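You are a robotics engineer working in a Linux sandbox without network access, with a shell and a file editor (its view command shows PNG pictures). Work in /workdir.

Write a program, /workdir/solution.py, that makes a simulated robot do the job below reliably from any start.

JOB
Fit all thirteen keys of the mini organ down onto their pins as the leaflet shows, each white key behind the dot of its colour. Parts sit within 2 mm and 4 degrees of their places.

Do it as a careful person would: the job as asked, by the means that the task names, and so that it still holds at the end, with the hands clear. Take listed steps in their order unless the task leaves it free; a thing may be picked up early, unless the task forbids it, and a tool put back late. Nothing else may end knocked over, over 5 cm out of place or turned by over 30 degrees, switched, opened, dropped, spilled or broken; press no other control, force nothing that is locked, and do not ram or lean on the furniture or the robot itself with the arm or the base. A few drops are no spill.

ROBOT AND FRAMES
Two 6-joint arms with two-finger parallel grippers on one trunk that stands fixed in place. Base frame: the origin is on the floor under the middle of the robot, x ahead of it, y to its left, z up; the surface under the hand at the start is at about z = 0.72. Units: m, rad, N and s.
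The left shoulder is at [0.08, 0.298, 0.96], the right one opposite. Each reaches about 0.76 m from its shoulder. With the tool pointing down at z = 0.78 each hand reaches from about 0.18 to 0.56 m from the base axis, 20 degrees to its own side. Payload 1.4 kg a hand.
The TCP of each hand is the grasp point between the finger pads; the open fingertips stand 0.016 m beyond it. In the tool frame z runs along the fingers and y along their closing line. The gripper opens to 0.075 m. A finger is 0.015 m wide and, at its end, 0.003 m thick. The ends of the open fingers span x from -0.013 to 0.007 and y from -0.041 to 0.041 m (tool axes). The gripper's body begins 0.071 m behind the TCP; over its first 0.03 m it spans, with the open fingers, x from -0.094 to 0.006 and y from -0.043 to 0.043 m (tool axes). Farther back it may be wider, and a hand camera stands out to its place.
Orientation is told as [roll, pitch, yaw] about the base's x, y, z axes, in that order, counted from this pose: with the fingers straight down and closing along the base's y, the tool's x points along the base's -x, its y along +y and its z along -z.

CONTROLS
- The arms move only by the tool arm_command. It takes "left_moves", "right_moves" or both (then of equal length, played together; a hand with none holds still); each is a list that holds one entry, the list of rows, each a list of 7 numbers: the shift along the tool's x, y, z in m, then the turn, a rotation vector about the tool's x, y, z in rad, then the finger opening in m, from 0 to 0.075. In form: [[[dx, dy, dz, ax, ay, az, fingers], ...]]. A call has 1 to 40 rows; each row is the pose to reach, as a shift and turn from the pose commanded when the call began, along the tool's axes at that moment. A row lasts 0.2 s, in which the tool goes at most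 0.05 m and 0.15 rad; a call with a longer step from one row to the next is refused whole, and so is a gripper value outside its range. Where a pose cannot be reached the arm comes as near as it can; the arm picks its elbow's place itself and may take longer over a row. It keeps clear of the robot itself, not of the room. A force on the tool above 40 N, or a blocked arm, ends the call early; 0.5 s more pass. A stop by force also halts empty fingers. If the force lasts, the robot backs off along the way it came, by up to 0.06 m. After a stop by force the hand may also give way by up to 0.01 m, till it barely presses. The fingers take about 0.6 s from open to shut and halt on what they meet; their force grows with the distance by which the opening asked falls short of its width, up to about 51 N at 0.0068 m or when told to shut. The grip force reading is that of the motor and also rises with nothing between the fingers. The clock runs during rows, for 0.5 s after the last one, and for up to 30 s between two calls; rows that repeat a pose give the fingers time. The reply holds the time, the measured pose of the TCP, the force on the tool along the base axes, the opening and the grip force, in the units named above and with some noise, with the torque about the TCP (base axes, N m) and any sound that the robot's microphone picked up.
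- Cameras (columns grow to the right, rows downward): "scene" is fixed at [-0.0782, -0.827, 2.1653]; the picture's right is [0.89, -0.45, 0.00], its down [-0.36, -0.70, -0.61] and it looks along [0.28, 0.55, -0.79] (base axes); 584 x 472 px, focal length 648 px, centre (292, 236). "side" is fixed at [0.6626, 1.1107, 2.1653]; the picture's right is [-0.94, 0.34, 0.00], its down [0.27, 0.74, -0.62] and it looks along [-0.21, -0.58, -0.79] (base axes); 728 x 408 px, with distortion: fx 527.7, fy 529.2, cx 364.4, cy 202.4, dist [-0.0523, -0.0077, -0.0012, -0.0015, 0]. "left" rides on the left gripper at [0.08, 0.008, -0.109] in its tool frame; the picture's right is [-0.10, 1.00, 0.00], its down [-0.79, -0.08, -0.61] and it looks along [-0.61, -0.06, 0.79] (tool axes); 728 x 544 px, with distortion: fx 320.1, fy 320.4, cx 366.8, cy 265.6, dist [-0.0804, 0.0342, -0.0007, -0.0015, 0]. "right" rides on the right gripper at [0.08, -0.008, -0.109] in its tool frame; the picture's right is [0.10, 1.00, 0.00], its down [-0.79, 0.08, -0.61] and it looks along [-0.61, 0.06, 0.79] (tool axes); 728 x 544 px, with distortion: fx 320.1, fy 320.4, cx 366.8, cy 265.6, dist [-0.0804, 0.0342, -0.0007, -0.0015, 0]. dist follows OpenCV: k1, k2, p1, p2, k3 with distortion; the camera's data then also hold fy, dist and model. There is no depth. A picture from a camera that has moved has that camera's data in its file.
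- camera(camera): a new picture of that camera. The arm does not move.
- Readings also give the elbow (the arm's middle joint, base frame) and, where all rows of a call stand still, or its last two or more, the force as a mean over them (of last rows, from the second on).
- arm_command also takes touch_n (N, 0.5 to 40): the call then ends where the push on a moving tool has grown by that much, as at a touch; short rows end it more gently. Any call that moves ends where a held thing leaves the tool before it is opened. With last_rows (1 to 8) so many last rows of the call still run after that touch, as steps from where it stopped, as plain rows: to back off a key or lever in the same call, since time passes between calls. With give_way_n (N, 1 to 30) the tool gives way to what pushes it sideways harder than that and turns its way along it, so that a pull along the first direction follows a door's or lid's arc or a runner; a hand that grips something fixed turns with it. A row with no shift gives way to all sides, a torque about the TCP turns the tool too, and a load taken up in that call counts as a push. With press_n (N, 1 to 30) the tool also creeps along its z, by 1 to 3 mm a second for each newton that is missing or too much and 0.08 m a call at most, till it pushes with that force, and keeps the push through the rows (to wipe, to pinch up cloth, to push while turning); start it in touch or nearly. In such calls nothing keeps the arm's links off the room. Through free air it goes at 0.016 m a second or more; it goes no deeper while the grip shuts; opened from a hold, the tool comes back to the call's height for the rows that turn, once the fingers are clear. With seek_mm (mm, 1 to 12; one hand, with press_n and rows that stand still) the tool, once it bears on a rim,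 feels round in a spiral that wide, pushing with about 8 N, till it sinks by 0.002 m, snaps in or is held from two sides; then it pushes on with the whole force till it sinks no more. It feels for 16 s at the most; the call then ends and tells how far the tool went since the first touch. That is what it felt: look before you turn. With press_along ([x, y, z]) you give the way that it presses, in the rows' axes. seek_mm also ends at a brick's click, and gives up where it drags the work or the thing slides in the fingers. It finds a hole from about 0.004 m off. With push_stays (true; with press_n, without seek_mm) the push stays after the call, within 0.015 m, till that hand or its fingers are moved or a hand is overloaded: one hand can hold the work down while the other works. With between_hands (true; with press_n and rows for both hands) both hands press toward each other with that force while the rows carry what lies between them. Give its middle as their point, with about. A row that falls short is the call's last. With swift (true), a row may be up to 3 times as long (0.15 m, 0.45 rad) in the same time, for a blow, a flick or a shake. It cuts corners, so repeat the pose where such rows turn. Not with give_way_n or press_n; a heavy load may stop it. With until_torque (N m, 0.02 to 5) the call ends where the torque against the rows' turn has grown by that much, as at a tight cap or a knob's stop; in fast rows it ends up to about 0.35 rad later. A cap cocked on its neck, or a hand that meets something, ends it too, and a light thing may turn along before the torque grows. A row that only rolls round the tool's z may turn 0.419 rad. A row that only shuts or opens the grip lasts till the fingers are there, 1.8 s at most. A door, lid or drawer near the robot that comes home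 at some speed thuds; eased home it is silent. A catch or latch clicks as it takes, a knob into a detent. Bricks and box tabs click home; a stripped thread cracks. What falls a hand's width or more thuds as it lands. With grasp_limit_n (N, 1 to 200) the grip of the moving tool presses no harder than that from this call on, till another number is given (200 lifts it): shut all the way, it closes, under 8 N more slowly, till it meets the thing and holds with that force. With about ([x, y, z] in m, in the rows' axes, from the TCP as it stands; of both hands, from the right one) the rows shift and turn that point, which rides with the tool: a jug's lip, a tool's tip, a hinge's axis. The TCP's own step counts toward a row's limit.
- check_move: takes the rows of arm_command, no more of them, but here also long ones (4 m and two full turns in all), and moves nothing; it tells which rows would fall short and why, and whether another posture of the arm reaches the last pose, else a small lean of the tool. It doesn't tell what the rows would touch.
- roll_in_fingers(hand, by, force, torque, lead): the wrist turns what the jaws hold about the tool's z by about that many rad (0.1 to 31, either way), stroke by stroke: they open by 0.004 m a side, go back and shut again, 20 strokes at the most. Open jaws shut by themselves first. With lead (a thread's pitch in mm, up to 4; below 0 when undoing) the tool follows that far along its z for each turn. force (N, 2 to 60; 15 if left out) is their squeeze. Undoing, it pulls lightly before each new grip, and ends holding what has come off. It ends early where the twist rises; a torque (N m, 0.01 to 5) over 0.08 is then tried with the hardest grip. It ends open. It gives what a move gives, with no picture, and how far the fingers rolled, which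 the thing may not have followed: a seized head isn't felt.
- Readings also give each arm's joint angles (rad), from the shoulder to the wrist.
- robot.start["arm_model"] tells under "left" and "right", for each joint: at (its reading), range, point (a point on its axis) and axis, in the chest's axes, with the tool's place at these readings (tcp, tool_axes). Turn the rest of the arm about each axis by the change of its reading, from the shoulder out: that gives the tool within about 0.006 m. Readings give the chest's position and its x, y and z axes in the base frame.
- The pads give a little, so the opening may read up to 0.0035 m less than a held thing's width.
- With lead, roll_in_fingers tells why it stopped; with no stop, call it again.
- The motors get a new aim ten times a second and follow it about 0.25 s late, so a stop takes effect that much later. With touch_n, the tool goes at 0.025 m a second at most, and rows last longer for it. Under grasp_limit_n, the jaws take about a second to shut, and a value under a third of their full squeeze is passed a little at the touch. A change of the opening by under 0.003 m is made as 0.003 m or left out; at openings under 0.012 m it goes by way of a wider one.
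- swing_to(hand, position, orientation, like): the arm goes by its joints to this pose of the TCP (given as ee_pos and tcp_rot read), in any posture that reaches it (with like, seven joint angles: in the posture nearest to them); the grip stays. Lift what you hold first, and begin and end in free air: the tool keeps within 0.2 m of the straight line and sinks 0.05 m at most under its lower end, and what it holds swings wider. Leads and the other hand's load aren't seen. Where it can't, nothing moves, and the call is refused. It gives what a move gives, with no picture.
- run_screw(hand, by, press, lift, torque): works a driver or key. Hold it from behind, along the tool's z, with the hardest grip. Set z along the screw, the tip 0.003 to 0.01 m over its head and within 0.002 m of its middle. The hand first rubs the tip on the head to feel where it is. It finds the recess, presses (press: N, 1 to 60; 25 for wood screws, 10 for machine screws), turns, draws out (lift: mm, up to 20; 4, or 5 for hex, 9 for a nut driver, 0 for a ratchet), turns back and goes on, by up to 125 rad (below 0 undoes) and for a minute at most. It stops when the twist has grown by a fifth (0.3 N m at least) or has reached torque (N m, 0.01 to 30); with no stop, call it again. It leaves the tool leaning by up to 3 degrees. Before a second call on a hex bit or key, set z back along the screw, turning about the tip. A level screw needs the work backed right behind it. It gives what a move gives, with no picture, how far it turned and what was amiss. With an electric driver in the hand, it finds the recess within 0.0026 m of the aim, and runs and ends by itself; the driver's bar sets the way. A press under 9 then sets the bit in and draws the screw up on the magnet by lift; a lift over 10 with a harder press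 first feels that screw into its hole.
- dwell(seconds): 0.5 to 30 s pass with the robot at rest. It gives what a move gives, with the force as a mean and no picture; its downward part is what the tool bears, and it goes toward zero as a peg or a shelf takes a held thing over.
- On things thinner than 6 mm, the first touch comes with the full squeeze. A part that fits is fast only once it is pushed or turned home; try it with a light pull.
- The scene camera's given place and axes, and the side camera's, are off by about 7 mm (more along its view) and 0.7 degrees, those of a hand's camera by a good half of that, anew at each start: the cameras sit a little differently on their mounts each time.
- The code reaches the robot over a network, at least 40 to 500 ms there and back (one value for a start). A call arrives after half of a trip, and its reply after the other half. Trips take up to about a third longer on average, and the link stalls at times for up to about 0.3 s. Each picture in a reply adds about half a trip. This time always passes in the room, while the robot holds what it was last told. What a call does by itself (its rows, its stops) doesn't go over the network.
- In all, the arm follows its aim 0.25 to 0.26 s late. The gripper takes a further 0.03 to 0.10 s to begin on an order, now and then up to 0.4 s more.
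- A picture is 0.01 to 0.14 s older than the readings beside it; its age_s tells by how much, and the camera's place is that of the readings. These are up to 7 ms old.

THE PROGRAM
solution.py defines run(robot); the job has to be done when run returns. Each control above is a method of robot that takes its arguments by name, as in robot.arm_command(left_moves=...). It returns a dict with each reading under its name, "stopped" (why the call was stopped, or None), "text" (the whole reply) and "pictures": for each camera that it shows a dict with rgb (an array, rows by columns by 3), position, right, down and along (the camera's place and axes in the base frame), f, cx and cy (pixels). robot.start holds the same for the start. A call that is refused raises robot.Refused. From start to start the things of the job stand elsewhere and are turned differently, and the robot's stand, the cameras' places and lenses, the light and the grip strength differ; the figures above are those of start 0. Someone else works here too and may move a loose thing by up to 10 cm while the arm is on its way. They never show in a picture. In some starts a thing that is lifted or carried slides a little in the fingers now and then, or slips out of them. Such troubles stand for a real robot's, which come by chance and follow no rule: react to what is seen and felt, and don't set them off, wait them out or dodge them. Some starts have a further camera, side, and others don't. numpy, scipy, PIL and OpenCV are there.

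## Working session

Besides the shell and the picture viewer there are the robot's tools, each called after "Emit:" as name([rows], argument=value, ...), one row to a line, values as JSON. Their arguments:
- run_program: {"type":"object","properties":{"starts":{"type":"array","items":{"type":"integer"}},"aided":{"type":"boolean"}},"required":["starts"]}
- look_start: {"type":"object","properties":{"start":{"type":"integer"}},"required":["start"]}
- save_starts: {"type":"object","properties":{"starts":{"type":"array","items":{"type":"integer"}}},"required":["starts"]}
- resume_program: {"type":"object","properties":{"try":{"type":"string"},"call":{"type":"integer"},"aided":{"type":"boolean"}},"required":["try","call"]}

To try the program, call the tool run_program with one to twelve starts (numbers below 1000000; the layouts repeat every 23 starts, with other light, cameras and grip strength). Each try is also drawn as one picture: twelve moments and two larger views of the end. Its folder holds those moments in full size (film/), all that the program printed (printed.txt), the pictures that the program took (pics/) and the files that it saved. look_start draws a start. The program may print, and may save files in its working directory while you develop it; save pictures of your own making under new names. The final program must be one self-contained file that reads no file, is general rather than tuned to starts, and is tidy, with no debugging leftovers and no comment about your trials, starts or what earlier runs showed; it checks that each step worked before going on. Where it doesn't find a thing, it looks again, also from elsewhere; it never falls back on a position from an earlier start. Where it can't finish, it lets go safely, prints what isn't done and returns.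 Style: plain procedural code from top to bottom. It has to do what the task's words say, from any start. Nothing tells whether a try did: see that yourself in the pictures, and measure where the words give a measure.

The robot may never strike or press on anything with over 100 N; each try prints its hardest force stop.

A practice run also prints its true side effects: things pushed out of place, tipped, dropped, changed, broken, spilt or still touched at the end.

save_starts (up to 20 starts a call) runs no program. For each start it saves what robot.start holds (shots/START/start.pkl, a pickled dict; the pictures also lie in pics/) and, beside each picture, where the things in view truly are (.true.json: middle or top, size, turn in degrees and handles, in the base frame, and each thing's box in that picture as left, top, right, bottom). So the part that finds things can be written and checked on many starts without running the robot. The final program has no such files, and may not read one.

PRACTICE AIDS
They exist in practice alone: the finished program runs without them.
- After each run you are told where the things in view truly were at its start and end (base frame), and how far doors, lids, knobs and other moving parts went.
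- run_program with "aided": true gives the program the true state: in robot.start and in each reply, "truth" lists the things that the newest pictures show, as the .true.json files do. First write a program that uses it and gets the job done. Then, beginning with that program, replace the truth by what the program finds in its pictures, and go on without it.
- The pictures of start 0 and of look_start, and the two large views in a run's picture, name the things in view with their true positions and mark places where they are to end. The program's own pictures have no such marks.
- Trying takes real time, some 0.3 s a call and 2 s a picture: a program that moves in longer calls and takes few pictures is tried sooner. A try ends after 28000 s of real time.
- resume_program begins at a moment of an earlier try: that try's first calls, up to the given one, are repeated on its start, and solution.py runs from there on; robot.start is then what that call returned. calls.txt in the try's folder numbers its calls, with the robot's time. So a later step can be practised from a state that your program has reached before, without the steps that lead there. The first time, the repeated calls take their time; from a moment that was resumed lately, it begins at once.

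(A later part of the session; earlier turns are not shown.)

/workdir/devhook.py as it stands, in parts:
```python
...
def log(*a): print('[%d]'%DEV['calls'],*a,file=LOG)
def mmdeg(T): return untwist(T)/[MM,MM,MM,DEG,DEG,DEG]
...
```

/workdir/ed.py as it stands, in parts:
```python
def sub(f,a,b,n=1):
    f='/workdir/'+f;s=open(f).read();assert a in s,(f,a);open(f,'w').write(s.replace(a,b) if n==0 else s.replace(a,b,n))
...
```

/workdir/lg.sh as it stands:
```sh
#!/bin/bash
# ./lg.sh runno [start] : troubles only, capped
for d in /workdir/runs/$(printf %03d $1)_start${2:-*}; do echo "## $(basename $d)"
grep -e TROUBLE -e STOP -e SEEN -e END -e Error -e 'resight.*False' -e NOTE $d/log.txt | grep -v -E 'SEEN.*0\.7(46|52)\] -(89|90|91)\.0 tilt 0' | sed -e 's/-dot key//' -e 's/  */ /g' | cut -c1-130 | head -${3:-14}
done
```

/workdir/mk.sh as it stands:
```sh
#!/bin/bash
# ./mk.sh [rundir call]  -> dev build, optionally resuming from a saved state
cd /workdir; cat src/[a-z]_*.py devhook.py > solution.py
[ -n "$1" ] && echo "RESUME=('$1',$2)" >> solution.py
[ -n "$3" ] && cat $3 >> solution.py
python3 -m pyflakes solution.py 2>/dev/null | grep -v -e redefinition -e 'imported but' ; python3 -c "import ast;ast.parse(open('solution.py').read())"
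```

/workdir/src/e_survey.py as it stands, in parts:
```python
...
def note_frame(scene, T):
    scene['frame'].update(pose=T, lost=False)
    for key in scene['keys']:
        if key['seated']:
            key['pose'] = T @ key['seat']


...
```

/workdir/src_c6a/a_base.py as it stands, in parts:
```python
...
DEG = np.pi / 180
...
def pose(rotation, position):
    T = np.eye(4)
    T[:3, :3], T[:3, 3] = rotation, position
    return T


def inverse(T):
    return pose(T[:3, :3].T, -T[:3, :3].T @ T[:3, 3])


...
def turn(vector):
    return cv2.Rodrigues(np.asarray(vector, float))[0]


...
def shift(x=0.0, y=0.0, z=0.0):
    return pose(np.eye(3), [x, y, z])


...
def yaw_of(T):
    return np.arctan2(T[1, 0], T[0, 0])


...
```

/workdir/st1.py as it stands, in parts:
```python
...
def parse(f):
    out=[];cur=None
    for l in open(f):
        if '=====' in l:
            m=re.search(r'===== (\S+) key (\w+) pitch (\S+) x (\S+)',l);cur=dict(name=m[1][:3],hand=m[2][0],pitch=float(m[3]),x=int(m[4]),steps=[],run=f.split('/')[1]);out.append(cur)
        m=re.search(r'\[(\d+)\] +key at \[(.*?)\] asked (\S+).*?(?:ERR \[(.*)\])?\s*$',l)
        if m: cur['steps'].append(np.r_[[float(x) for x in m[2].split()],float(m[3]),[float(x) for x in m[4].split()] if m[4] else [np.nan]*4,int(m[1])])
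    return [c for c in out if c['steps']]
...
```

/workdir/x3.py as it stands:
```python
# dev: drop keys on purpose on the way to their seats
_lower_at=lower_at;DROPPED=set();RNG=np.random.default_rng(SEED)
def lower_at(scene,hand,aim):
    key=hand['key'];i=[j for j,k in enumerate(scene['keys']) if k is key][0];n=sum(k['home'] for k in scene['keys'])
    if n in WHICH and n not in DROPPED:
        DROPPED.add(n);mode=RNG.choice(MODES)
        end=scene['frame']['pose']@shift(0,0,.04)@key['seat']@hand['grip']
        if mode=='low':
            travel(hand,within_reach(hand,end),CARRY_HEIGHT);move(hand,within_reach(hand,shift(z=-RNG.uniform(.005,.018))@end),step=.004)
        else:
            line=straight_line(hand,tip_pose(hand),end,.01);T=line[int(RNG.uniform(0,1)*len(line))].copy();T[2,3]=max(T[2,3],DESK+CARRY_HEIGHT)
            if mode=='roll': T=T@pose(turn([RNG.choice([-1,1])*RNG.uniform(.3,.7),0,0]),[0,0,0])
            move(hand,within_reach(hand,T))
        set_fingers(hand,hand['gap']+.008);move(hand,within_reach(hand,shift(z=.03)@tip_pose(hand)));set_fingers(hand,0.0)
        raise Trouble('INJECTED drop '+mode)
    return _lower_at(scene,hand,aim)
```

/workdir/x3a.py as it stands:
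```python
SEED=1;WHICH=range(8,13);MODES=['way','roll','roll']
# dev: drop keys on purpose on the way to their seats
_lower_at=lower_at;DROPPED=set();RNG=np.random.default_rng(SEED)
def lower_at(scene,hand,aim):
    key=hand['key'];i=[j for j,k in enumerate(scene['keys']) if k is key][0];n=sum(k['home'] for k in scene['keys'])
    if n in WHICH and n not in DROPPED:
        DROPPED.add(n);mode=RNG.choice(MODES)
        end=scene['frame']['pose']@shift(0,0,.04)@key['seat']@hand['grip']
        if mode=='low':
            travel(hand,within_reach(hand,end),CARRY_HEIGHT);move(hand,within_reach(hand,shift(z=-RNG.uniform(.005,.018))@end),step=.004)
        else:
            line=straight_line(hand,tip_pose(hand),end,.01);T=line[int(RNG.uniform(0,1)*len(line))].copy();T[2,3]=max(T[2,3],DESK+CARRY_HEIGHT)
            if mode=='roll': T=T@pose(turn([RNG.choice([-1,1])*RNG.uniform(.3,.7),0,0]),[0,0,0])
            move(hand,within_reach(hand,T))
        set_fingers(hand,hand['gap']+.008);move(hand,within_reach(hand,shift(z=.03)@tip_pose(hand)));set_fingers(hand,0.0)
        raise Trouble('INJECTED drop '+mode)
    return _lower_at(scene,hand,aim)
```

```bash
cd /workdir; cp -r src src_c7a; (echo "SEED=2;WHICH=range(0,8);MODES=['way','roll','low']"; cat x3.py) > x3a.py; ./mk.sh 027_start22 62 x3a.py; ls runs | tail -5
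```

```text
030_start22
031_start13
032_start17
033_start13
034_start13
```

Emit:
resume_program(try="027_start22", call=62, aided=true)

```text
start 22: the program ran to its end; ended at 1257 s after 739 calls; force stops 0; side effects: none; picture: runs/035_start22/film.png
truly, at the start (base frame, m): red-dot key middle [0.322, 0.387, 0.73], turned -104.0 degrees; orange-dot key middle [0.51, -0.048, 0.73], turned -93.0 degrees; yellow-dot key middle [0.515, 0.264, 0.73], turned -95.0 degrees; green-dot key middle [0.34, -0.15, 0.73], turned -84.0 degrees; blue-dot key middle [0.342, -0.055, 0.73], turned -75.0 degrees; purple-dot key middle [0.486, 0.395, 0.73], turned -58.0 degrees; pink-dot key middle [0.52, -0.161, 0.73], turned -69.0 degrees; black-dot key middle [0.305, 0.269, 0.73], turned -90.0 degrees; sharp key middle [0.287, 0.208, 0.736], turned -70.0 degrees; sharp key middle [0.276, 0.134, 0.736], turned -84.0 degrees; sharp key middle [0.274, 0.097, 0.736], turned -88.0 degrees; sharp key middle [0.276, 0.052, 0.736], turned -99.0 degrees; sharp key middle [0.266, 0.006, 0.736], turned -96.0 degrees; key frame middle [0.472, 0.1, 0.736], turned -90.0 degrees; album tin middle [0.298, 0.505, 0.728], turned -6.0 degrees; badge box middle [0.413, 0.505, 0.728], turned 7.0 degrees
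truly, at the end (base frame, m): red-dot key middle [0.455, 0.182, 0.746], turned -90.0 degrees; orange-dot key middle [0.455, 0.159, 0.746], turned -90.0 degrees; yellow-dot key middle [0.455, 0.135, 0.746], turned -90.0 degrees; green-dot key middle [0.456, 0.112, 0.746], turned -90.0 degrees; blue-dot key middle [0.455, 0.088, 0.746], turned -90.0 degrees; purple-dot key middle [0.456, 0.065, 0.746], turned -90.0 degrees; pink-dot key middle [0.456, 0.041, 0.746], turned -90.0 degrees; black-dot key middle [0.455, 0.018, 0.746], turned -90.0 degrees; sharp key middle [0.48, 0.173, 0.752], turned -90.0 degrees; sharp key middle [0.48, 0.144, 0.752], turned -90.0 degrees; sharp key middle [0.48, 0.103, 0.752], turned -90.0 degrees; sharp key middle [0.481, 0.076, 0.752], turned -90.0 degrees; sharp key middle [0.481, 0.05, 0.752], turned -90.0 degrees; album tin middle [0.298, 0.505, 0.728], turned -6.0 degrees; badge box middle [0.413, 0.505, 0.728], turned 7.0 degrees; brown mailer right inner wall middle [0.373, 0.631, 0.721], turned to 0.0 degrees (shut 90.0, open 0.0)
truly, parts that move: brown mailer right inner wall turns from 90 (shut) to 0 (open) degrees: 0 at the start, 0 to 0 on the way, 0 at the end
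All thirteen keys are down on their pins.
```

```bash
cd /workdir; ./lg.sh 35 22 70
```

```text
## 035_start22
[77] TROUBLE INJECTED drop low
[87] NOTE fallen ['0.93/398', '0.93/398', '0.93/398', '0.93/398']
[87] NOTE fallen ['0.93/398', '0.56/202', '0.50/224', '0.43/178']
[105] TROUBLE INJECTED drop way
[107] SEEN orange [0.464, 0.122, 0.762] -91.0 tilt 2 prev [510. -48. 730. -93. 0.]
[115] NOTE fallen ['0.94/436', '0.94/436', '0.94/436', '0.94/436']
[115] NOTE fallen ['0.94/436', '0.79/369', '0.42/169', '0.37/209']
[115] NOTE lies 0 [454.15 117.24 751.54] [-1.76 -1.87 -1.36]
[115] ===== orange left pitch 0.00 x -11 NOTE fallen
[117] NOTE resight orange True 0.92 115 [-1.12 -0.21 1.19 0.45 0.21 -0.14]
[119] NOTE resight orange True 0.94 117 [-0.51 0.46 -1.11 -0.07 0.15 0.11]
[154] TROUBLE INJECTED drop roll
[156] SEEN yellow [0.475, 0.178, 0.767] -92.0 tilt 4 prev [515. 264. 730. -95. 0.]
[164] NOTE fallen ['0.78/543', '0.78/536', '0.77/533', '0.77/531']
[164] NOTE fallen ['0.78/538', '0.44/313', '0.49/227', '0.42/224']
[164] NOTE lies 0 [464.44 174.12 755.5 ] [ 3.07 1.76 -1.69]
[164] ===== yellow left pitch 0.00 x -11 NOTE fallen
[166] NOTE resight yellow True 0.66 111 [-1.03 1.22 0.92 4.06 0.59 -0.24]
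[168] NOTE resight yellow True 0.79 96 [-1.17 -0.07 0.29 -0.85 0.14 0.02]
[207] TROUBLE INJECTED drop low
[218] NOTE fallen ['0.93/427', '0.93/427', '0.93/427', '0.93/426']
[218] NOTE fallen ['0.93/427', '0.63/248', '0.48/234', '0.49/178']
[236] TROUBLE INJECTED drop way
[238] SEEN blue [0.389, -0.046, 0.73] 93.0 tilt 180 prev [342. -55. 730. -75. 0.]
[247] NOTE fallen ['0.77/599', '0.76/598', '0.76/598', '0.75/575']
[247] NOTE fallen ['0.75/578', '0.57/447', '0.47/347', '0.45/333']
[247] NOTE lies 2 [376.79 -52.02 717.72] [ 0.48 -0.15 2.69]
[247] ===== blue right pitch 0.00 x 13 NOTE fallen
[250] NOTE resight blue True 0.80 74 [-0.45 -0.29 3.13 -0.54 0.66 0.14]
[252] NOTE resight blue True 0.80 74 [-0.27 0.06 0.18 -0.67 0.36 0.04]
[259] SEEN blue [0.391, -0.001, 0.866] 91.0 tilt 134 prev [389. -46. 730. 93. 180.]
[262] NOTE passing 0.81 87 [ 0.79 1.06 1.78 0.02 0.13 -0.21]
[264] NOTE passing 0.69 75 [-0.73 0.28 -0.34 0.08 0.23 -0. ]
[272] SEEN blue [0.345, -0.065, 0.772] -141.0 tilt 89 prev [391. -1. 866. 91. 134.]
[277] ===== blue right pitch 0.00 x 13 NOTE fallen
[282] SEEN blue [0.346, -0.063, 0.73] 0.0 tilt 90 prev [ 345. -65. 772. -141. 89.]
[282] NOTE resight blue True 0.80 64 [-0.25 -2.07 -0.54 -0.06 2.42 -0.08]
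[284] NOTE resight blue True 0.88 70 [-0.68 -0.28 0.32 -0.14 0.99 0.02]
[291] SEEN blue [0.392, -0.001, 0.868] -91.0 tilt 45 prev [346. -63. 730. 0. 90.]
[294] NOTE passing 0.80 99 [-0.43 0.62 2.98 -0.13 0.29 -0.39]
[296] NOTE passing 0.81 101 [-0.58 0.13 0.6 -0.03 0.07 -0.02]
[312] SEEN blue [0.347, -0.063, 0.73] -90.0 tilt 0 prev [345. -62. 767. -90. 1.]
[356] TROUBLE INJECTED drop way
[358] SEEN purple [0.46, 0.242, 0.73] 94.0 tilt 180 prev [486. 395. 730. -58. 0.]
[366] NOTE fallen ['0.84/474', '0.84/473', '0.84/461', '0.65/393']
[366] NOTE fallen ['0.84/474', '0.60/333', '0.47/190', '0.41/223']
[366] NOTE lies 2 [450.96 239. 719.16] [ 0.87 -0.22 3.43]
[366] ===== purple left pitch 0.00 x 13 NOTE fallen
[369] NOTE resight purple True 0.80 67 [-1.55 0.41 0.9 -0.72 0.41 -0.14]
[371] NOTE resight purple True 0.73 61 [-0.42 -0.39 0.22 -0.22 -0.05 0.02]
[378] SEEN purple [0.39, 0.012, 0.865] 89.0 tilt 136 prev [460. 242. 730. 94. 180.]
[381] NOTE passing 0.80 86 [ 0.69 -1.45 -0.96 0.96 -0.08 0.14]
[383] NOTE passing 0.78 84 [-0.34 -0.31 0.32 0.07 -0.02 -0.01]
[391] SEEN purple [0.354, -0.053, 0.772] -61.0 tilt 89 prev [390. 12. 865. 89. 136.]
[396] ===== purple left pitch 0.00 x 13 NOTE fallen
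[401] SEEN purple [0.353, -0.051, 0.73] -179.0 tilt 90 prev [354. -53. 772. -61. 89.]
[401] NOTE resight purple True 0.90 71 [-0.17 0.92 1.21 0.1 2.74 0.14]
[403] NOTE resight purple True 0.89 64 [-0.76 -0.27 -0.55 -0.08 0.2 -0.04]
[410] SEEN purple [0.392, 0.012, 0.867] -90.0 tilt 45 prev [ 353. -51. 730. -179. 90.]
[413] NOTE passing 0.58 72 [-1.08 -2.11 1.6 0.29 0.2 -0.31]
[415] NOTE passing 0.55 68 [-0.33 -0.32 -0.41 -0.05 0.37 0.03]
[433] SEEN purple [0.356, -0.052, 0.73] -90.0 tilt 0 prev [355. -51. 770. -90. 1.]
[475] TROUBLE INJECTED drop roll
[477] SEEN pink [0.522, -0.185, 0.73] 86.0 tilt 180 prev [ 520. -161. 730. -69. 0.]
[485] NOTE fallen ['0.82/654', '0.80/632', '0.80/615', '0.79/613']
[485] NOTE fallen ['0.80/615', '0.52/481', '0.43/330', '0.38/340']
[485] NOTE lies 2 [ 508.6 -191.82 722.71] [-0.49 0.2 -4.72]
[485] ===== pink right pitch -0.10 x 13 NOTE fallen
[488] NOTE resight pink True 0.74 87 [ 0.36 0.04 -1.39 1.12 0.47 0.57]
[490] NOTE resight pink True 0.71 65 [ 0.01 -1.24 -0.89 1.11 -0.11 -0.15]
```

```bash
cd /workdir; (echo "SEED=1;WHICH=range(8,13);MODES=['way','roll','low']"; cat x3.py) > x3a.py; ./mk.sh 027_start13 320 x3a.py; ls runs/027_start13/state*; ./lg.sh 35 22 200 | tail -22
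```

```text
runs/027_start13/state0063.pkl
runs/027_start13/state0110.pkl
runs/027_start13/state0148.pkl
runs/027_start13/state0181.pkl
runs/027_start13/state0211.pkl
runs/027_start13/state0239.pkl
runs/027_start13/state0272.pkl
runs/027_start13/state0320.pkl
runs/027_start13/state0350.pkl
runs/027_start13/state0379.pkl
runs/027_start13/state0426.pkl
runs/027_start13/state0453.pkl
runs/027_start13/state0481.pkl
[502] NOTE passing 0.67 72 [-0.95 0.99 -0.32 -1.61 2.42 0.37]
[504] NOTE passing 0.64 69 [-0.34 -0.06 0.12 -0.11 0.03 -0.08]
[512] SEEN pink [0.353, -0.054, 0.773] -165.0 tilt 89 prev [390. -1. 866. 90. 137.]
[517] ===== pink right pitch 0.00 x 13 NOTE fallen
[522] SEEN pink [0.357, -0.054, 0.729] 0.0 tilt 90 prev [ 353. -54. 773. -165. 89.]
[522] NOTE resight pink True 0.80 64 [ 0.15 -1.23 -1.92 0.04 4.28 -0.12]
[524] NOTE resight pink True 0.81 65 [-0.01 -0.54 0.11 0.21 2.01 0.06]
[531] SEEN pink [0.392, -0.003, 0.867] -90.0 tilt 46 prev [357. -54. 729. 0. 90.]
[534] NOTE passing 0.88 107 [-1.83 0.5 2.26 -0.43 0.15 -0.55]
[536] NOTE passing 0.87 105 [ 0.13 -0.21 0.39 -0.26 -0.02 -0.04]
[552] SEEN pink [0.355, -0.054, 0.73] -90.0 tilt 0 prev [352. -54. 767. -89. 0.]
[593] TROUBLE INJECTED drop roll
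[595] SEEN black [0.363, 0.171, 0.757] -101.0 tilt 24 prev [305. 269. 730. -90. 0.]
[603] NOTE fallen ['0.87/411', '0.87/410', '0.87/410', '0.87/409']
[603] NOTE fallen ['0.87/409', '0.76/378', '0.70/337', '0.66/338']
[603] NOTE lies 0 [355.14 167.67 745.92] [ 4.17 -21.76 -13.26]
[603] ===== black left pitch -0.05 x -11 NOTE crowded 15 NOTE fallen
[605] NOTE resight black True 0.75 89 [ 1.24 0.13 1.97 0.44 -1.5 -0.24]
[607] NOTE resight black True 0.80 94 [-0.78 0.57 -0.05 0.09 0.03 0.07]
[728] SEEN sharp key [0.291, 0.08, 0.736] -126.0 tilt 0 prev [ 292. 79. 776. -126. 0.]
[772] SEEN sharp key [0.291, -0.028, 0.736] -54.0 tilt 0 prev [291. -28. 776. -54. 1.]
[801] END 13 seated 1145s
```

```bash
cd /workdir; (echo "SEED=1;WHICH=range(8,13);MODES=['way','roll','low']"; cat x3.py) > x3a.py; ./mk.sh 027_start13 350 x3a.py
```

```text
(no output)
```

Emit:
resume_program(try="027_start13", call=350, aided=true)

```text
start 13: the program ran to its end; ended at 2015 s after 612 calls; force stops 0; side effects: none; picture: runs/036_start13/film.png
truly, at the start (base frame, m): red-dot key middle [0.418, 0.205, 0.73], turned -102.0 degrees; orange-dot key middle [0.541, -0.201, 0.73], turned -91.0 degrees; yellow-dot key middle [0.568, 0.105, 0.73], turned -92.0 degrees; green-dot key middle [0.389, -0.296, 0.73], turned -91.0 degrees; blue-dot key middle [0.355, -0.228, 0.73], turned -91.0 degrees; purple-dot key middle [0.573, 0.197, 0.73], turned -76.0 degrees; pink-dot key middle [0.553, -0.312, 0.73], turned 55.0 degrees; black-dot key middle [0.379, 0.129, 0.73], turned -101.0 degrees; sharp key middle [0.352, 0.06, 0.736], turned -76.0 degrees; sharp key middle [0.316, 0.011, 0.736], turned -78.0 degrees; sharp key middle [0.314, -0.035, 0.736], turned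 -103.0 degrees; sharp key middle [0.319, -0.091, 0.736], turned -98.0 degrees; sharp key middle [0.307, -0.165, 0.736], turned 130.0 degrees; key frame middle [0.522, -0.05, 0.736], turned -90.0 degrees; album tin middle [0.348, 0.355, 0.728], turned -6.0 degrees; badge box middle [0.463, 0.355, 0.728], turned 7.0 degrees
truly, at the end (base frame, m): red-dot key middle [0.505, 0.032, 0.746], turned -90.0 degrees; orange-dot key middle [0.506, 0.009, 0.746], turned -90.0 degrees; yellow-dot key middle [0.506, -0.015, 0.746], turned -90.0 degrees; green-dot key middle [0.506, -0.038, 0.746], turned -90.0 degrees; blue-dot key middle [0.506, -0.062, 0.746], turned -90.0 degrees; purple-dot key middle [0.505, -0.085, 0.746], turned -90.0 degrees; pink-dot key middle [0.505, -0.109, 0.746], turned -90.0 degrees; black-dot key middle [0.505, -0.132, 0.746], turned -90.0 degrees; sharp key middle [0.53, 0.023, 0.752], turned -90.0 degrees; sharp key middle [0.531, -0.005, 0.752], turned -90.0 degrees; sharp key middle [0.531, -0.047, 0.752], turned -90.0 degrees; sharp key middle [0.531, -0.074, 0.752], turned -90.0 degrees; sharp key middle [0.53, -0.1, 0.752], turned -90.0 degrees; album tin middle [0.348, 0.355, 0.728], turned -6.0 degrees; badge box middle [0.463, 0.355, 0.728], turned 7.0 degrees; brown mailer right inner wall middle [0.423, 0.481, 0.721], turned to 0.0 degrees (shut 90.0, open 0.0)
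truly, parts that move: brown mailer right inner wall turns from 90 (shut) to 0 (open) degrees: 0 at the start, 0 to 0 on the way, 0 at the end
All thirteen keys are down on their pins.
```

```bash
cd /workdir; ./lg.sh 36 13 90 | grep -v 'NOTE passing' | head -70
```

```text
## 036_start13
[364] TROUBLE INJECTED drop roll
[366] SEEN sharp key [0.531, 0.031, 0.764] -90.0 tilt 78 prev [ 307. -165. 736. 130. 0.]
[374] NOTE fallen ['0.59/253', '0.63/222', '0.58/258', '0.56/250']
[374] NOTE fallen ['0.66/285', '0.58/262', '0.58/262', '0.54/240']
[374] NOTE lies 1 [531.9 38.1 754.67] [ -11.21 1.12 -179.35]
[374] ===== sharp key right pitch -0.45 x -13 back NOTE crowded 6 NOTE fallen
[374] NOTE slide [ 0. -20. 0. 0. 0. 0.]
[382] SEEN sharp key [0.531, 0.033, 0.763] 90.0 tilt 90 prev [531. 31. 764. -90. 78.]
[391] NOTE fallen ['0.76/297', '0.76/267', '0.67/291', '0.59/248']
[391] NOTE fallen ['0.76/280', '0.66/239', '0.57/244', '0.57/227']
[391] NOTE lies 3 [518.36 39.75 763.62] [6.8 2.25 1.04]
[391] ===== sharp key right pitch -0.50 x 13 NOTE fallen
[394] NOTE resight sharp key True 0.59 64 [-0.68 -1.46 5.46 -0.4 -0.51 -0.16]
[396] NOTE resight sharp key True 0.65 71 [-1.07 -1.13 -2.77 -1.93 1.41 1.04]
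[400] TROUBLE the fingers missed the sharp key
[404] SEEN sharp key [0.53, 0.052, 0.761] 90.0 tilt 105 prev [531. 33. 763. 90. 90.]
[413] NOTE fallen ['0.94/408', '0.90/415', '0.76/264', '0.65/353']
[413] NOTE fallen ['0.95/400', '0.74/305', '0.73/271', '0.66/260']
[413] NOTE lies 3 [523.03 56.26 752.81] [-14.86 1.97 10.32]
[413] ===== sharp key left pitch -0.20 x 13 ('->', array([0.48, 0.15]), 59) NOTE fallen
[415] NOTE resight sharp key True 0.68 74 [-1.58 0.39 1.37 -0.03 0.78 0.06]
[417] NOTE resight sharp key True 0.74 81 [-0.15 0.84 -0.24 0.83 0.33 0.08]
[424] SEEN sharp key [0.489, 0.144, 0.767] 155.0 tilt 92 prev [530. 52. 761. 90. 105.]
[429] ===== sharp key left pitch 0.00 x -13 back NOTE fallen
[432] SEEN sharp key [0.493, 0.143, 0.726] 149.0 tilt 90 prev [489. 144. 767. 155. 92.]
[432] NOTE resight sharp key True 0.74 67 [-1.42 -5.45 -1.49 -0.51 -0.14 0.23]
[434] NOTE resight sharp key True 0.76 69 [-0.98 -0.26 -0.5 -0.67 0.11 -0.16]
[442] SEEN sharp key [0.388, 0.004, 0.865] 89.0 tilt 43 prev [493. 143. 726. 149. 90.]
[464] SEEN sharp key [0.307, 0.097, 0.736] 173.0 tilt 0 prev [308. 99. 777. 173. 1.]
[507] SEEN sharp key [0.343, 0.034, 0.736] -127.0 tilt 0 prev [ 342. 35. 776. -127. 1.]
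[519] TROUBLE INJECTED drop low
[522] SEEN sharp key [0.529, -0.017, 0.763] 91.0 tilt 90 prev [ 343. 34. 736. -127. 0.]
[532] NOTE fallen ['0.59/232', '0.55/250', '0.55/230', '0.50/280']
[532] NOTE fallen ['0.61/266', '0.50/173', '0.44/216', '0.43/163']
[532] NOTE lies 1 [532.52 -14.86 753.57] [-11.91 -9.5 2.52]
[532] ===== sharp key left pitch -0.25 x 13 NOTE crowded 15 NOTE fallen
[535] NOTE resight sharp key True 0.53 46 [-8.92 2.53 -0.99 0.02 -0.96 0.6 ]
[537] NOTE resight sharp key True 0.45 38 [-0.12 0.6 0.23 0.16 0.25 0.03]
[544] SEEN sharp key [0.384, 0.008, 0.868] -106.0 tilt 44 prev [529. -17. 763. 91. 90.]
[557] NOTE slid far 24.02857142857143 18.77777777777778
[564] SEEN sharp key [0.35, 0.042, 0.736] 28.0 tilt 0 prev [350. 43. 778. 29. 1.]
[605] TROUBLE INJECTED drop low
[607] SEEN sharp key [0.529, -0.06, 0.763] 89.0 tilt 90 prev [531. -5. 752. -90. 0.]
[615] NOTE fallen ['0.42/168', '0.41/156', '0.40/162', '0.44/125']
[674] NOTE fallen ['0.45/236', '0.43/233', '0.47/168', '0.39/211']
[685] NOTE fallen ['0.66/240', '0.27/191', '0.23/233', '0.26/166']
[685] NOTE fallen ['0.72/204', '0.64/235', '0.59/191', '0.60/185']
[685] NOTE lies 0 [524.97 -43.99 734.34] [ 0.76 0.91 -178.98]
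[685] ===== sharp key right pitch -0.30 x 4 back ('->', array([ 0.34, -0.02]), 132) NOTE crowded 3 NOTE fallen
[688] NOTE resight sharp key False 0.34 38 [ 4.38 -4.02 -2.03 7.05 -0.42 -0.72]
[688] TROUBLE the sharp key is not where it was
[699] NOTE fallen ['0.45/187', '0.43/184', '0.50/133', '0.39/215']
[758] NOTE fallen ['0.40/183', '0.36/181', '0.44/119', '0.40/147']
[769] NOTE fallen ['0.59/183', '0.38/134', '0.38/121', '0.28/199']
[780] NOTE fallen ['0.75/326', '0.53/250', '0.40/233', '0.45/139']
[780] NOTE fallen ['0.92/419', '0.77/345', '0.65/330', '0.62/333']
[780] NOTE lies 1 [525.12 -58.74 757.74] [-1.42 -3.6 -2.51]
[780] ===== sharp key left pitch -0.55 x 13 NOTE fallen
[783] NOTE resight sharp key True 0.74 81 [-2.82 3.31 -1.05 0.7 3.5 2.81]
[785] NOTE resight sharp key True 0.63 69 [ 0.49 1.02 -0.92 1.21 0.01 0.14]
[792] SEEN sharp key [0.384, 0.005, 0.862] -91.0 tilt 44 prev [529. -60. 763. 89. 90.]
[812] SEEN sharp key [0.367, 0.015, 0.736] 5.0 tilt 0 prev [369. 15. 778. 4. 1.]
[850] TROUBLE INJECTED drop way
[852] SEEN sharp key [0.414, -0.082, 0.759] -91.0 tilt 38 prev [530. -47. 752. -90. 0.]
[860] NOTE fallen ['0.66/205', '0.53/179', '0.44/168', '0.42/181']
[860] NOTE fallen ['1.01/303', '0.69/226', '0.53/187', '0.48/149']
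[860] NOTE lies 0 [419.28 -80.57 747.23] [ -0.11 -37.52 -0.35]
[860] ===== sharp key right pitch -0.25 x -4 NOTE fallen
[862] NOTE resight sharp key True 0.80 67 [-2.89 1.56 0.55 1.26 0.16 0.09]
```

```bash
cd /workdir; cat > x4.py <<'E'
# dev: pretend that the frame has been moved, by moving the belief
_lower_at=lower_at;DONE=set();RNG=np.random.default_rng(SEED)
def lower_at(scene,hand,aim):
    n=sum(k['home'] for k in scene['keys'])
    if n in WHICH and n not in DONE:
        DONE.add(n);a=RNG.uniform(0,6.28);r=RNG.uniform(.03,.1)
        if n%3==1: a=np.pi/2*RNG.choice([-1,1])
        T=scene['frame']['pose'];new=shift(min(r*np.cos(a),.03),r*np.sin(a))@T@pose(turn([0,0,RNG.uniform(-.2,.2)*(n%3!=1)]),[0,0,0])
        log('NOTE FAKE',mmdeg(inverse(T)@new),'true',T[:3,3]*1e3);note_frame(scene,new)
    return _lower_at(scene,hand,aim)
_ff=find_frame
def find_frame(scene):
    _ff(scene);log('NOTE frame found',scene['frame']['pose'][:3,3]*1e3,yaw_of(scene['frame']['pose'])/DEG)
E
(echo "SEED=1;WHICH=range(0,13)"; cat x4.py) > x4a.py; ./mk.sh 027_start22 62 x4a.py
```

```text
(no output)
```

Emit:
resume_program(try="027_start22", call=62, aided=true)

```text
start 22: the program ran to its end; ended at 980 s after 687 calls; force stops 0; side effects: none; picture: runs/037_start22/film.png
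truly, at the start (base frame, m): red-dot key middle [0.322, 0.387, 0.73], turned -104.0 degrees; orange-dot key middle [0.51, -0.048, 0.73], turned -93.0 degrees; yellow-dot key middle [0.515, 0.264, 0.73], turned -95.0 degrees; green-dot key middle [0.34, -0.15, 0.73], turned -84.0 degrees; blue-dot key middle [0.342, -0.055, 0.73], turned -75.0 degrees; purple-dot key middle [0.486, 0.395, 0.73], turned -58.0 degrees; pink-dot key middle [0.52, -0.161, 0.73], turned -69.0 degrees; black-dot key middle [0.305, 0.269, 0.73], turned -90.0 degrees; sharp key middle [0.287, 0.208, 0.736], turned -70.0 degrees; sharp key middle [0.276, 0.134, 0.736], turned -84.0 degrees; sharp key middle [0.274, 0.097, 0.736], turned -88.0 degrees; sharp key middle [0.276, 0.052, 0.736], turned -99.0 degrees; sharp key middle [0.266, 0.006, 0.736], turned -96.0 degrees; key frame middle [0.472, 0.1, 0.736], turned -90.0 degrees; album tin middle [0.298, 0.505, 0.728], turned -6.0 degrees; badge box middle [0.413, 0.505, 0.728], turned 7.0 degrees
truly, at the end (base frame, m): red-dot key middle [0.456, 0.182, 0.746], turned -90.0 degrees; orange-dot key middle [0.455, 0.159, 0.746], turned -90.0 degrees; yellow-dot key middle [0.456, 0.135, 0.746], turned -90.0 degrees; green-dot key middle [0.456, 0.112, 0.746], turned -90.0 degrees; blue-dot key middle [0.456, 0.088, 0.746], turned -90.0 degrees; purple-dot key middle [0.455, 0.065, 0.746], turned -90.0 degrees; pink-dot key middle [0.455, 0.041, 0.746], turned -90.0 degrees; black-dot key middle [0.455, 0.018, 0.746], turned -90.0 degrees; sharp key middle [0.481, 0.173, 0.752], turned -90.0 degrees; sharp key middle [0.481, 0.145, 0.752], turned -90.0 degrees; sharp key middle [0.48, 0.103, 0.752], turned -90.0 degrees; sharp key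 middle [0.481, 0.077, 0.752], turned -91.0 degrees; sharp key middle [0.481, 0.05, 0.752], turned -90.0 degrees; album tin middle [0.298, 0.505, 0.728], turned -6.0 degrees; badge box middle [0.413, 0.505, 0.728], turned 7.0 degrees; brown mailer right inner wall middle [0.373, 0.631, 0.721], turned to 0.0 degrees (shut 90.0, open 0.0)
truly, parts that move: brown mailer right inner wall turns from 90 (shut) to 0 (open) degrees: 0 at the start, 0 to 0 on the way, 0 at the end
All thirteen keys are down on their pins.
```

```bash
cd /workdir; ./lg.sh 37 22 90 | grep -v 'NOTE passing' | head -70
```

```text
## 037_start22
[71] NOTE FAKE [-96.23 -7.69 0. 0. 0. -8.16] true [461.44 94.99 720. ]
[74] TROUBLE the key frame is not where it was
[77] NOTE frame found [460.68 95.31 719.89] -0.3138360609488858
[88] SEEN red [0.355, 0.331, 0.73] -101.0 tilt 0 prev [ 354. 331. 770. -101. 1.]
[121] NOTE FAKE [-0.34 51.83 -0.05 0. 0. 0. ] true [460.12 96.5 719.3 ]
[124] TROUBLE the key frame is not where it was
[127] SEEN orange [0.438, 0.152, 0.923] -90.0 tilt 20 prev [452. 211. 787. -90. 1.]
[127] NOTE frame found [461.9 94.79 719.41] -0.40728918916024764
[138] SEEN orange [0.364, 0.34, 0.73] -114.0 tilt 0 prev [ 363. 340. 770. -114. 1.]
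[171] NOTE FAKE [-57.8 36.7 -0. 0. -0. -10.83] true [460.37 96.72 719.28]
[174] TROUBLE the key frame is not where it was
[177] NOTE frame found [460.63 94.95 719.63] -0.548477928770061
[188] SEEN yellow [0.425, 0.295, 0.73] -138.0 tilt 0 prev [ 425. 295. 771. -138. 1.]
[221] NOTE FAKE [ 1.75 -67.65 0.24 0. -0. -3.9 ] true [460.17 95.18 719.92]
[224] TROUBLE the key frame is not where it was
[227] NOTE frame found [463.24 94.04 720.28] -0.3280422085248442
[238] SEEN green [0.427, 0.294, 0.73] -137.0 tilt 0 prev [ 425. 294. 771. -138. 1.]
[273] NOTE FAKE [ 0.28 -51.22 0.07 0. 0. 0. ] true [460.2 96.04 719.44]
[276] TROUBLE the key frame is not where it was
[279] SEEN blue [0.442, 0.048, 0.926] -90.0 tilt 6 prev [455. 38. 786. -90. 0.]
[279] NOTE frame found [463.15 95.06 720.56] -0.18081495128550787
[290] SEEN blue [0.426, 0.294, 0.73] -137.0 tilt 0 prev [ 426. 294. 770. -138. 1.]
[323] NOTE FAKE [29.77 43.58 -0.05 -0. -0. -6.8 ] true [460.44 95.49 719.44]
[326] TROUBLE the key frame is not where it was
[329] SEEN purple [0.473, 0.147, 0.926] -90.0 tilt 6 prev [482. 110. 788. -97. 1.]
[329] NOTE frame found [462.81 96.41 720.54] -0.23528855150335248
[340] SEEN purple [0.442, 0.306, 0.73] -30.0 tilt 0 prev [442. 307. 771. -30. 1.]
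[377] NOTE FAKE [-6.78 82.25 0.08 0. -0. -5.03] true [461.13 95.29 719.63]
[380] TROUBLE the key frame is not where it was
[383] SEEN pink [0.332, 0.191, 0.889] -90.0 tilt 28 prev [418. 98. 783. -95. 1.]
[383] NOTE frame found [461.07 94.52 719.72] -0.3913670624907039
[395] SEEN pink [0.363, -0.053, 0.73] -90.0 tilt 0 prev [363. -52. 769. -90. 0.]
[430] NOTE FAKE [-0.72 98.65 0.26 0. 0. 0. ] true [461.24 94.54 719.59]
[433] TROUBLE the key frame is not where it was
[436] NOTE frame found [461.26 95.46 719.62] -0.4230300821262622
[447] SEEN black [0.443, 0.305, 0.73] -42.0 tilt 0 prev [441. 305. 771. -42. 1.]
[480] NOTE FAKE [-47.68 -12.87 0.1 -0. 0. -7.78] true [461.17 94.53 719.87]
[483] TROUBLE the key frame is not where it was
[486] NOTE frame found [460.81 95.19 719.7 ] -0.3749018007847893
[496] SEEN sharp key [0.425, 0.251, 0.736] -90.0 tilt 0 prev [424. 251. 778. -89. 1.]
[528] NOTE FAKE [ 30.08 -12.42 0.09 0. 0. -8.8 ] true [460.08 96.4 719.57]
[531] TROUBLE the key frame is not where it was
[534] SEEN sharp key [0.447, 0.09, 0.922] -91.0 tilt 14 prev [496. 132. 793. -99. 0.]
[534] NOTE frame found [462.95 95.37 720.1 ] -0.3397076392795852
[537] NOTE slid far 40.19565217391305 31.391304347826086
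[544] SEEN sharp key [0.435, 0.252, 0.736] -90.0 tilt 0 prev [434. 253. 776. -90. 0.]
[576] NOTE FAKE [-0.57 84.37 0.04 0. 0. 0. ] true [460.82 95.47 719.6 ]
[579] TROUBLE the key frame is not where it was
[582] NOTE frame found [461.87 95.16 720.77] -0.43654283090686374
[585] NOTE slid far 34.78260869565217 26.6304347826087
[634] SEEN sharp key [0.29, 0.08, 0.736] -125.0 tilt 0 prev [ 292. 79. 776. -126. 1.]
[640] NOTE FAKE [ 28.51 -16.16 0.01 0. 0. 0.66] true [461.09 95.68 719.28]
[643] TROUBLE the key frame is not where it was
[646] SEEN sharp key [0.445, 0.083, 0.924] -90.0 tilt 8 prev [486. 60. 792. -90. 1.]
[646] NOTE frame found [463.01 94.72 720.26] -0.4728758407553024
[656] SEEN sharp key [0.327, 0.096, 0.736] 174.0 tilt 0 prev [327. 98. 777. 174. 1.]
[706] NOTE FAKE [-33.32 8.4 0.11 -0. -0. 3.24] true [461. 94.62 719.78]
[709] TROUBLE the key frame is not where it was
[712] SEEN sharp key [0.421, 0.107, 0.922] -90.0 tilt 6 prev [424. 58. 790. -87. 1.]
[712] NOTE frame found [460.86 94.7 719.86] -0.5824167093135842
[722] SEEN sharp key [0.354, -0.054, 0.736] -126.0 tilt 0 prev [ 354. -55. 777. -126. 2.]
[731] NOTE slid far 69.0 57.690140845070424
[749] END 13 seated 697s
```

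```bash
cd /workdir; echo; cat ed.py; grep -n 'log(' src/*.py | grep -v 'np.log' | cut -c1-90; echo; cat src/[a-z]_*.py | grep -v '^ *log(' | awk 'length>120' | wc -l;  cat src/[a-z]_*.py | grep -v '^ *log(' | awk 'length>130' | wc -l
```

```text
def sub(f,a,b,n=1):
    f='/workdir/'+f;s=open(f).read();assert a in s,(f,a);open(f,'w').write(s.replace(a,b) if n==0 else s.replace(a,b,n))
def between(f,a,b,new):
    f='/workdir/'+f;s=open(f).read();i=s.index(a);j=s.index(b,i) if b else len(s);open(f,'w').write(s[:i]+new+s[j:])
A,B,C,D,S,F,G,Z=['src/%s.py'%n for n in 'a_base b_shapes c_vision d_calib e_survey f_plan g_work z_run'.split()]
src/a_base.py:294:    log('      move', (tip_pose(hand)[:3, 3] - goals[-1][:3, 3]) * 1e3, 
src/d_calib.py:27:        log('TROUBLE', trouble)
src/e_survey.py:184:    log('survey', ' '.join('%s%.2f' % (key['name'][:3], key['score']) 
src/e_survey.py:317:    log('NOTE fallen', ['%.2f/%d' % (f['support'], f['count']) for f i
src/e_survey.py:331:    log('NOTE lies', key['quarters'], key['pose'][:3, 3] * 1e3, Rotati
src/g_work.py:42:        log('dot', key['index'], misfits)
src/g_work.py:44:    log('NOTE resight' if fallen else 'resight', key['name'], found, '%.2
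src/g_work.py:59:            log('NOTE slid far', merit_of(slid), merit_of(result))
src/g_work.py:61:    log('held', '%.2f %d' % (result['support'], result['count']), mmdeg(i
src/g_work.py:69:    log('frame', '%.2f %d' % (result['support'], result['count']), mmdeg(
src/g_work.py:98:    log('at grip', mmdeg(taken @ inverse(grip)))
src/g_work.py:103:    log('shut', rd(hand))
src/g_work.py:155:        log('NOTE passing', '%.2f %d' % (result['support'], result['coun
src/g_work.py:180:    log('laid', mmdeg(inverse(spot) @ key['pose']))
src/g_work.py:203:        log('    key at', mmdeg(inverse(frame['pose'] @ key['seat']) @ k
src/g_work.py:220:    log('NOTE blocked')
src/g_work.py:257:        log('pressed', rest * 1e3, rd(hand))
src/g_work.py:301:    log('=====', key['name'], hand['name'], 'pitch %.2f x %d' % (tool_an
src/g_work.py:304:        log('NOTE slide', mmdeg(inverse(key['pose']) @ freer))
src/g_work.py:326:            log('TROUBLE', trouble)

21
6
```

```bash
cd /workdir; for f in src/[a-z]_*.py; do grep -n '' $f | grep -v '^[0-9]*: *log(' | awk -F: -v f=$f '{l=$0; sub(/^[0-9]*:/,"",l); if (length(l)>120) print f": "$0}'; done | cut -c1-175
cat > unused.py <<'E'
import ast,sys,collections,builtins
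s=open(sys.argv[1]).read();t=ast.parse(s)
loads=collections.Counter(n.id for n in ast.walk(t) if isinstance(n,ast.Name) and isinstance(n.ctx,ast.Load))
top=set()
for n in t.body:
    if isinstance(n,(ast.FunctionDef,ast.ClassDef)): 
        if n.name in top: print('dup',n.name)
        top.add(n.name)
    elif isinstance(n,ast.Assign): top|={x.id for x in ast.walk(n.targets[0]) if isinstance(x,ast.Name)}
    elif isinstance(n,(ast.Import,ast.ImportFrom)): top|={a.asname or a.name for a in n.names}
print('unused top',[x for x in top if not loads[x]])
for f in t.body:
    if isinstance(f,ast.FunctionDef):
        st={n.id for n in ast.walk(f) if isinstance(n,ast.Name) and isinstance(n.ctx,ast.Store)}|{a.arg for n in ast.walk(f) if isinstance(n,ast.arguments) for a in n.args}|{n.name for n in ast.walk(f) if isinstance(n,(ast.ExceptHandler,ast.FunctionDef)) and n.name and n is not f}
        ld={n.id for n in ast.walk(f) if isinstance(n,ast.Name) and isinstance(n.ctx,ast.Load)}
        if st-ld-{'_'}: print(f.name,'unused',st-ld-{'_'})
        und=ld-st-top-set(dir(builtins))
        if und: print(f.name,'UNDEFINED',und)
        if st&top: print(f.name,'shadows',st&top)
E
cat > final.sh <<'E'
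#!/bin/bash
cd /workdir; cat src/[a-z]_*.py | grep -v '^ *log(' > solution.py; python3 unused.py solution.py; wc -l solution.py
E
chmod +x final.sh; python3 - <<'E'
import sys;sys.path.insert(0,'/workdir')
from ed import *
sub(D,"        log('TROUBLE', trouble)\n","        log('TROUBLE', trouble)\n        print(f'Leaving out a look: {trouble}.')\n")
sub(G,"            log('TROUBLE', trouble)\n","            log('TROUBLE', trouble)\n            print(f'Going back a step: {trouble}.')\n")
E
./final.sh
```

```text
src/a_base.py: 158:    note_tool_pose(hand, tool_pose(reply[name + '_ee_pos'], pitch, yaw, roll), np.array(reply[name + '_joint angles'])[JOINTS])
src/b_shapes.py: 91:    plan = [(-end, -half), (neck, -half), (neck, right), (end, right), (end, left), (neck, left), (neck, half), (-end, half)]
src/b_shapes.py: 95:                all_edges=np.vstack([ring([-51.4, 0, top], 7.75, contrast(DOTS[index][1], IVORY), 24), solid, holes_for(pins)]),
src/b_shapes.py: 97:                length=2 * end * MM, height=top * MM, balance=-4 * MM, grip_depth=7 * MM, grips=np.array([-11, -45, -62, 12, 35]) * MM,
src/b_shapes.py: 128:                length=2 * end * MM, height=top * MM, balance=0.0, grip_depth=12 * MM, grips=np.array([-4, -28, -36, 12, 25]) * MM,
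src/b_shapes.py: 149:        parts.update(edges=placed_edges(shape['all_edges'], T), grips=np.array([13, -32, -39, 21, -11]) * MM, grip_depth=7 * MM,
src/c_vision.py: 130:        flow = np.stack([project(view, mapped(to_camera, used[:, :3] + d)) - pixels for d in np.eye(3) * 1e-6], 2) / 1e-6
src/d_calib.py: 79:    """The best poses that lie at least so far apart; a difference in heading counts as it shows at the end of an arm."""
src/d_calib.py: 83:        scores[np.linalg.norm(poses[:, :3, 3] - T[:3, 3], axis=1) + arm * np.abs(poses[:, :3, 0] @ T[:3, 1]) < apart] = 0
src/e_survey.py: 234:    poses[:, :3, :3] = poses[:, :3, :3] @ np.array([turn([0, -np.arctan(slope), 0]) for slope in slopes])[heights.argmin(0)]
src/e_survey.py: 297:    for leeway, reaches in ((TUMBLED / 2, (7, 4, 3)), (TUMBLED / 4, (4, 3, 2)), (spread(1.5, 1.5, 1.5, 1, 0.7, 0.7), (3, 2, 2))):
src/e_survey.py: 314:    """The pose of the key that all the views bear out best, starting from these guesses; None if there is no good one."""
src/e_survey.py: 318:    fits = [result for result in fits if result['support'] > 0.59 and result['count'] > 90 and is_possible(scene, key, result['pose'])]
src/e_survey.py: 340:    guesses = [T for view in views for T in spot_fallen(scene, key, view, poses)] + [scene['frame']['pose'] @ key['seat']]
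src/e_survey.py: 354:    """Look closely where the key was last, then all over the desk, then closely farther out; tells whether it showed."""
src/f_plan.py: 19:    places = [(x, side, gap) for x in np.arange(-0.5, 0.5, 0.02) * key['length'] for side in (0, 1) for gap in range(3, AMPLE_GAP, 3)]
src/f_plan.py: 20:    points = [(x, section(key, x)[side] + (2 * side - 1) * gap * MM, section(key, x)[2] - key['grip_depth']) for x, side, gap in places]
src/f_plan.py: 87:    """Where a hand holds out a key for the other to take. Each leans to its own side, so the key gains a quarter turn."""
src/f_plan.py: 124:    room = room[cell_index(scene, spine(key, spots, 12))].min(1) - (8 * MM if key['sharp'] and key['quarters'] % 2 else 0)
src/f_plan.py: 126:    onward = np.min([rough_cost(hand, spots, goal, backwards) for hand, backwards, goal in goals_for(scene, key)], axis=0)
src/g_work.py: 68:    result = search(view, organ_edges(scene), frame['pose'], spread(2, 2.5, 1.5, 0.3, 0.3, 0.4), solids_but(scene, frame), tries=2)
unused top ['run']
move UNDEFINED {'touching', 'goals', 'opening', 'step'}
1781 solution.py
```

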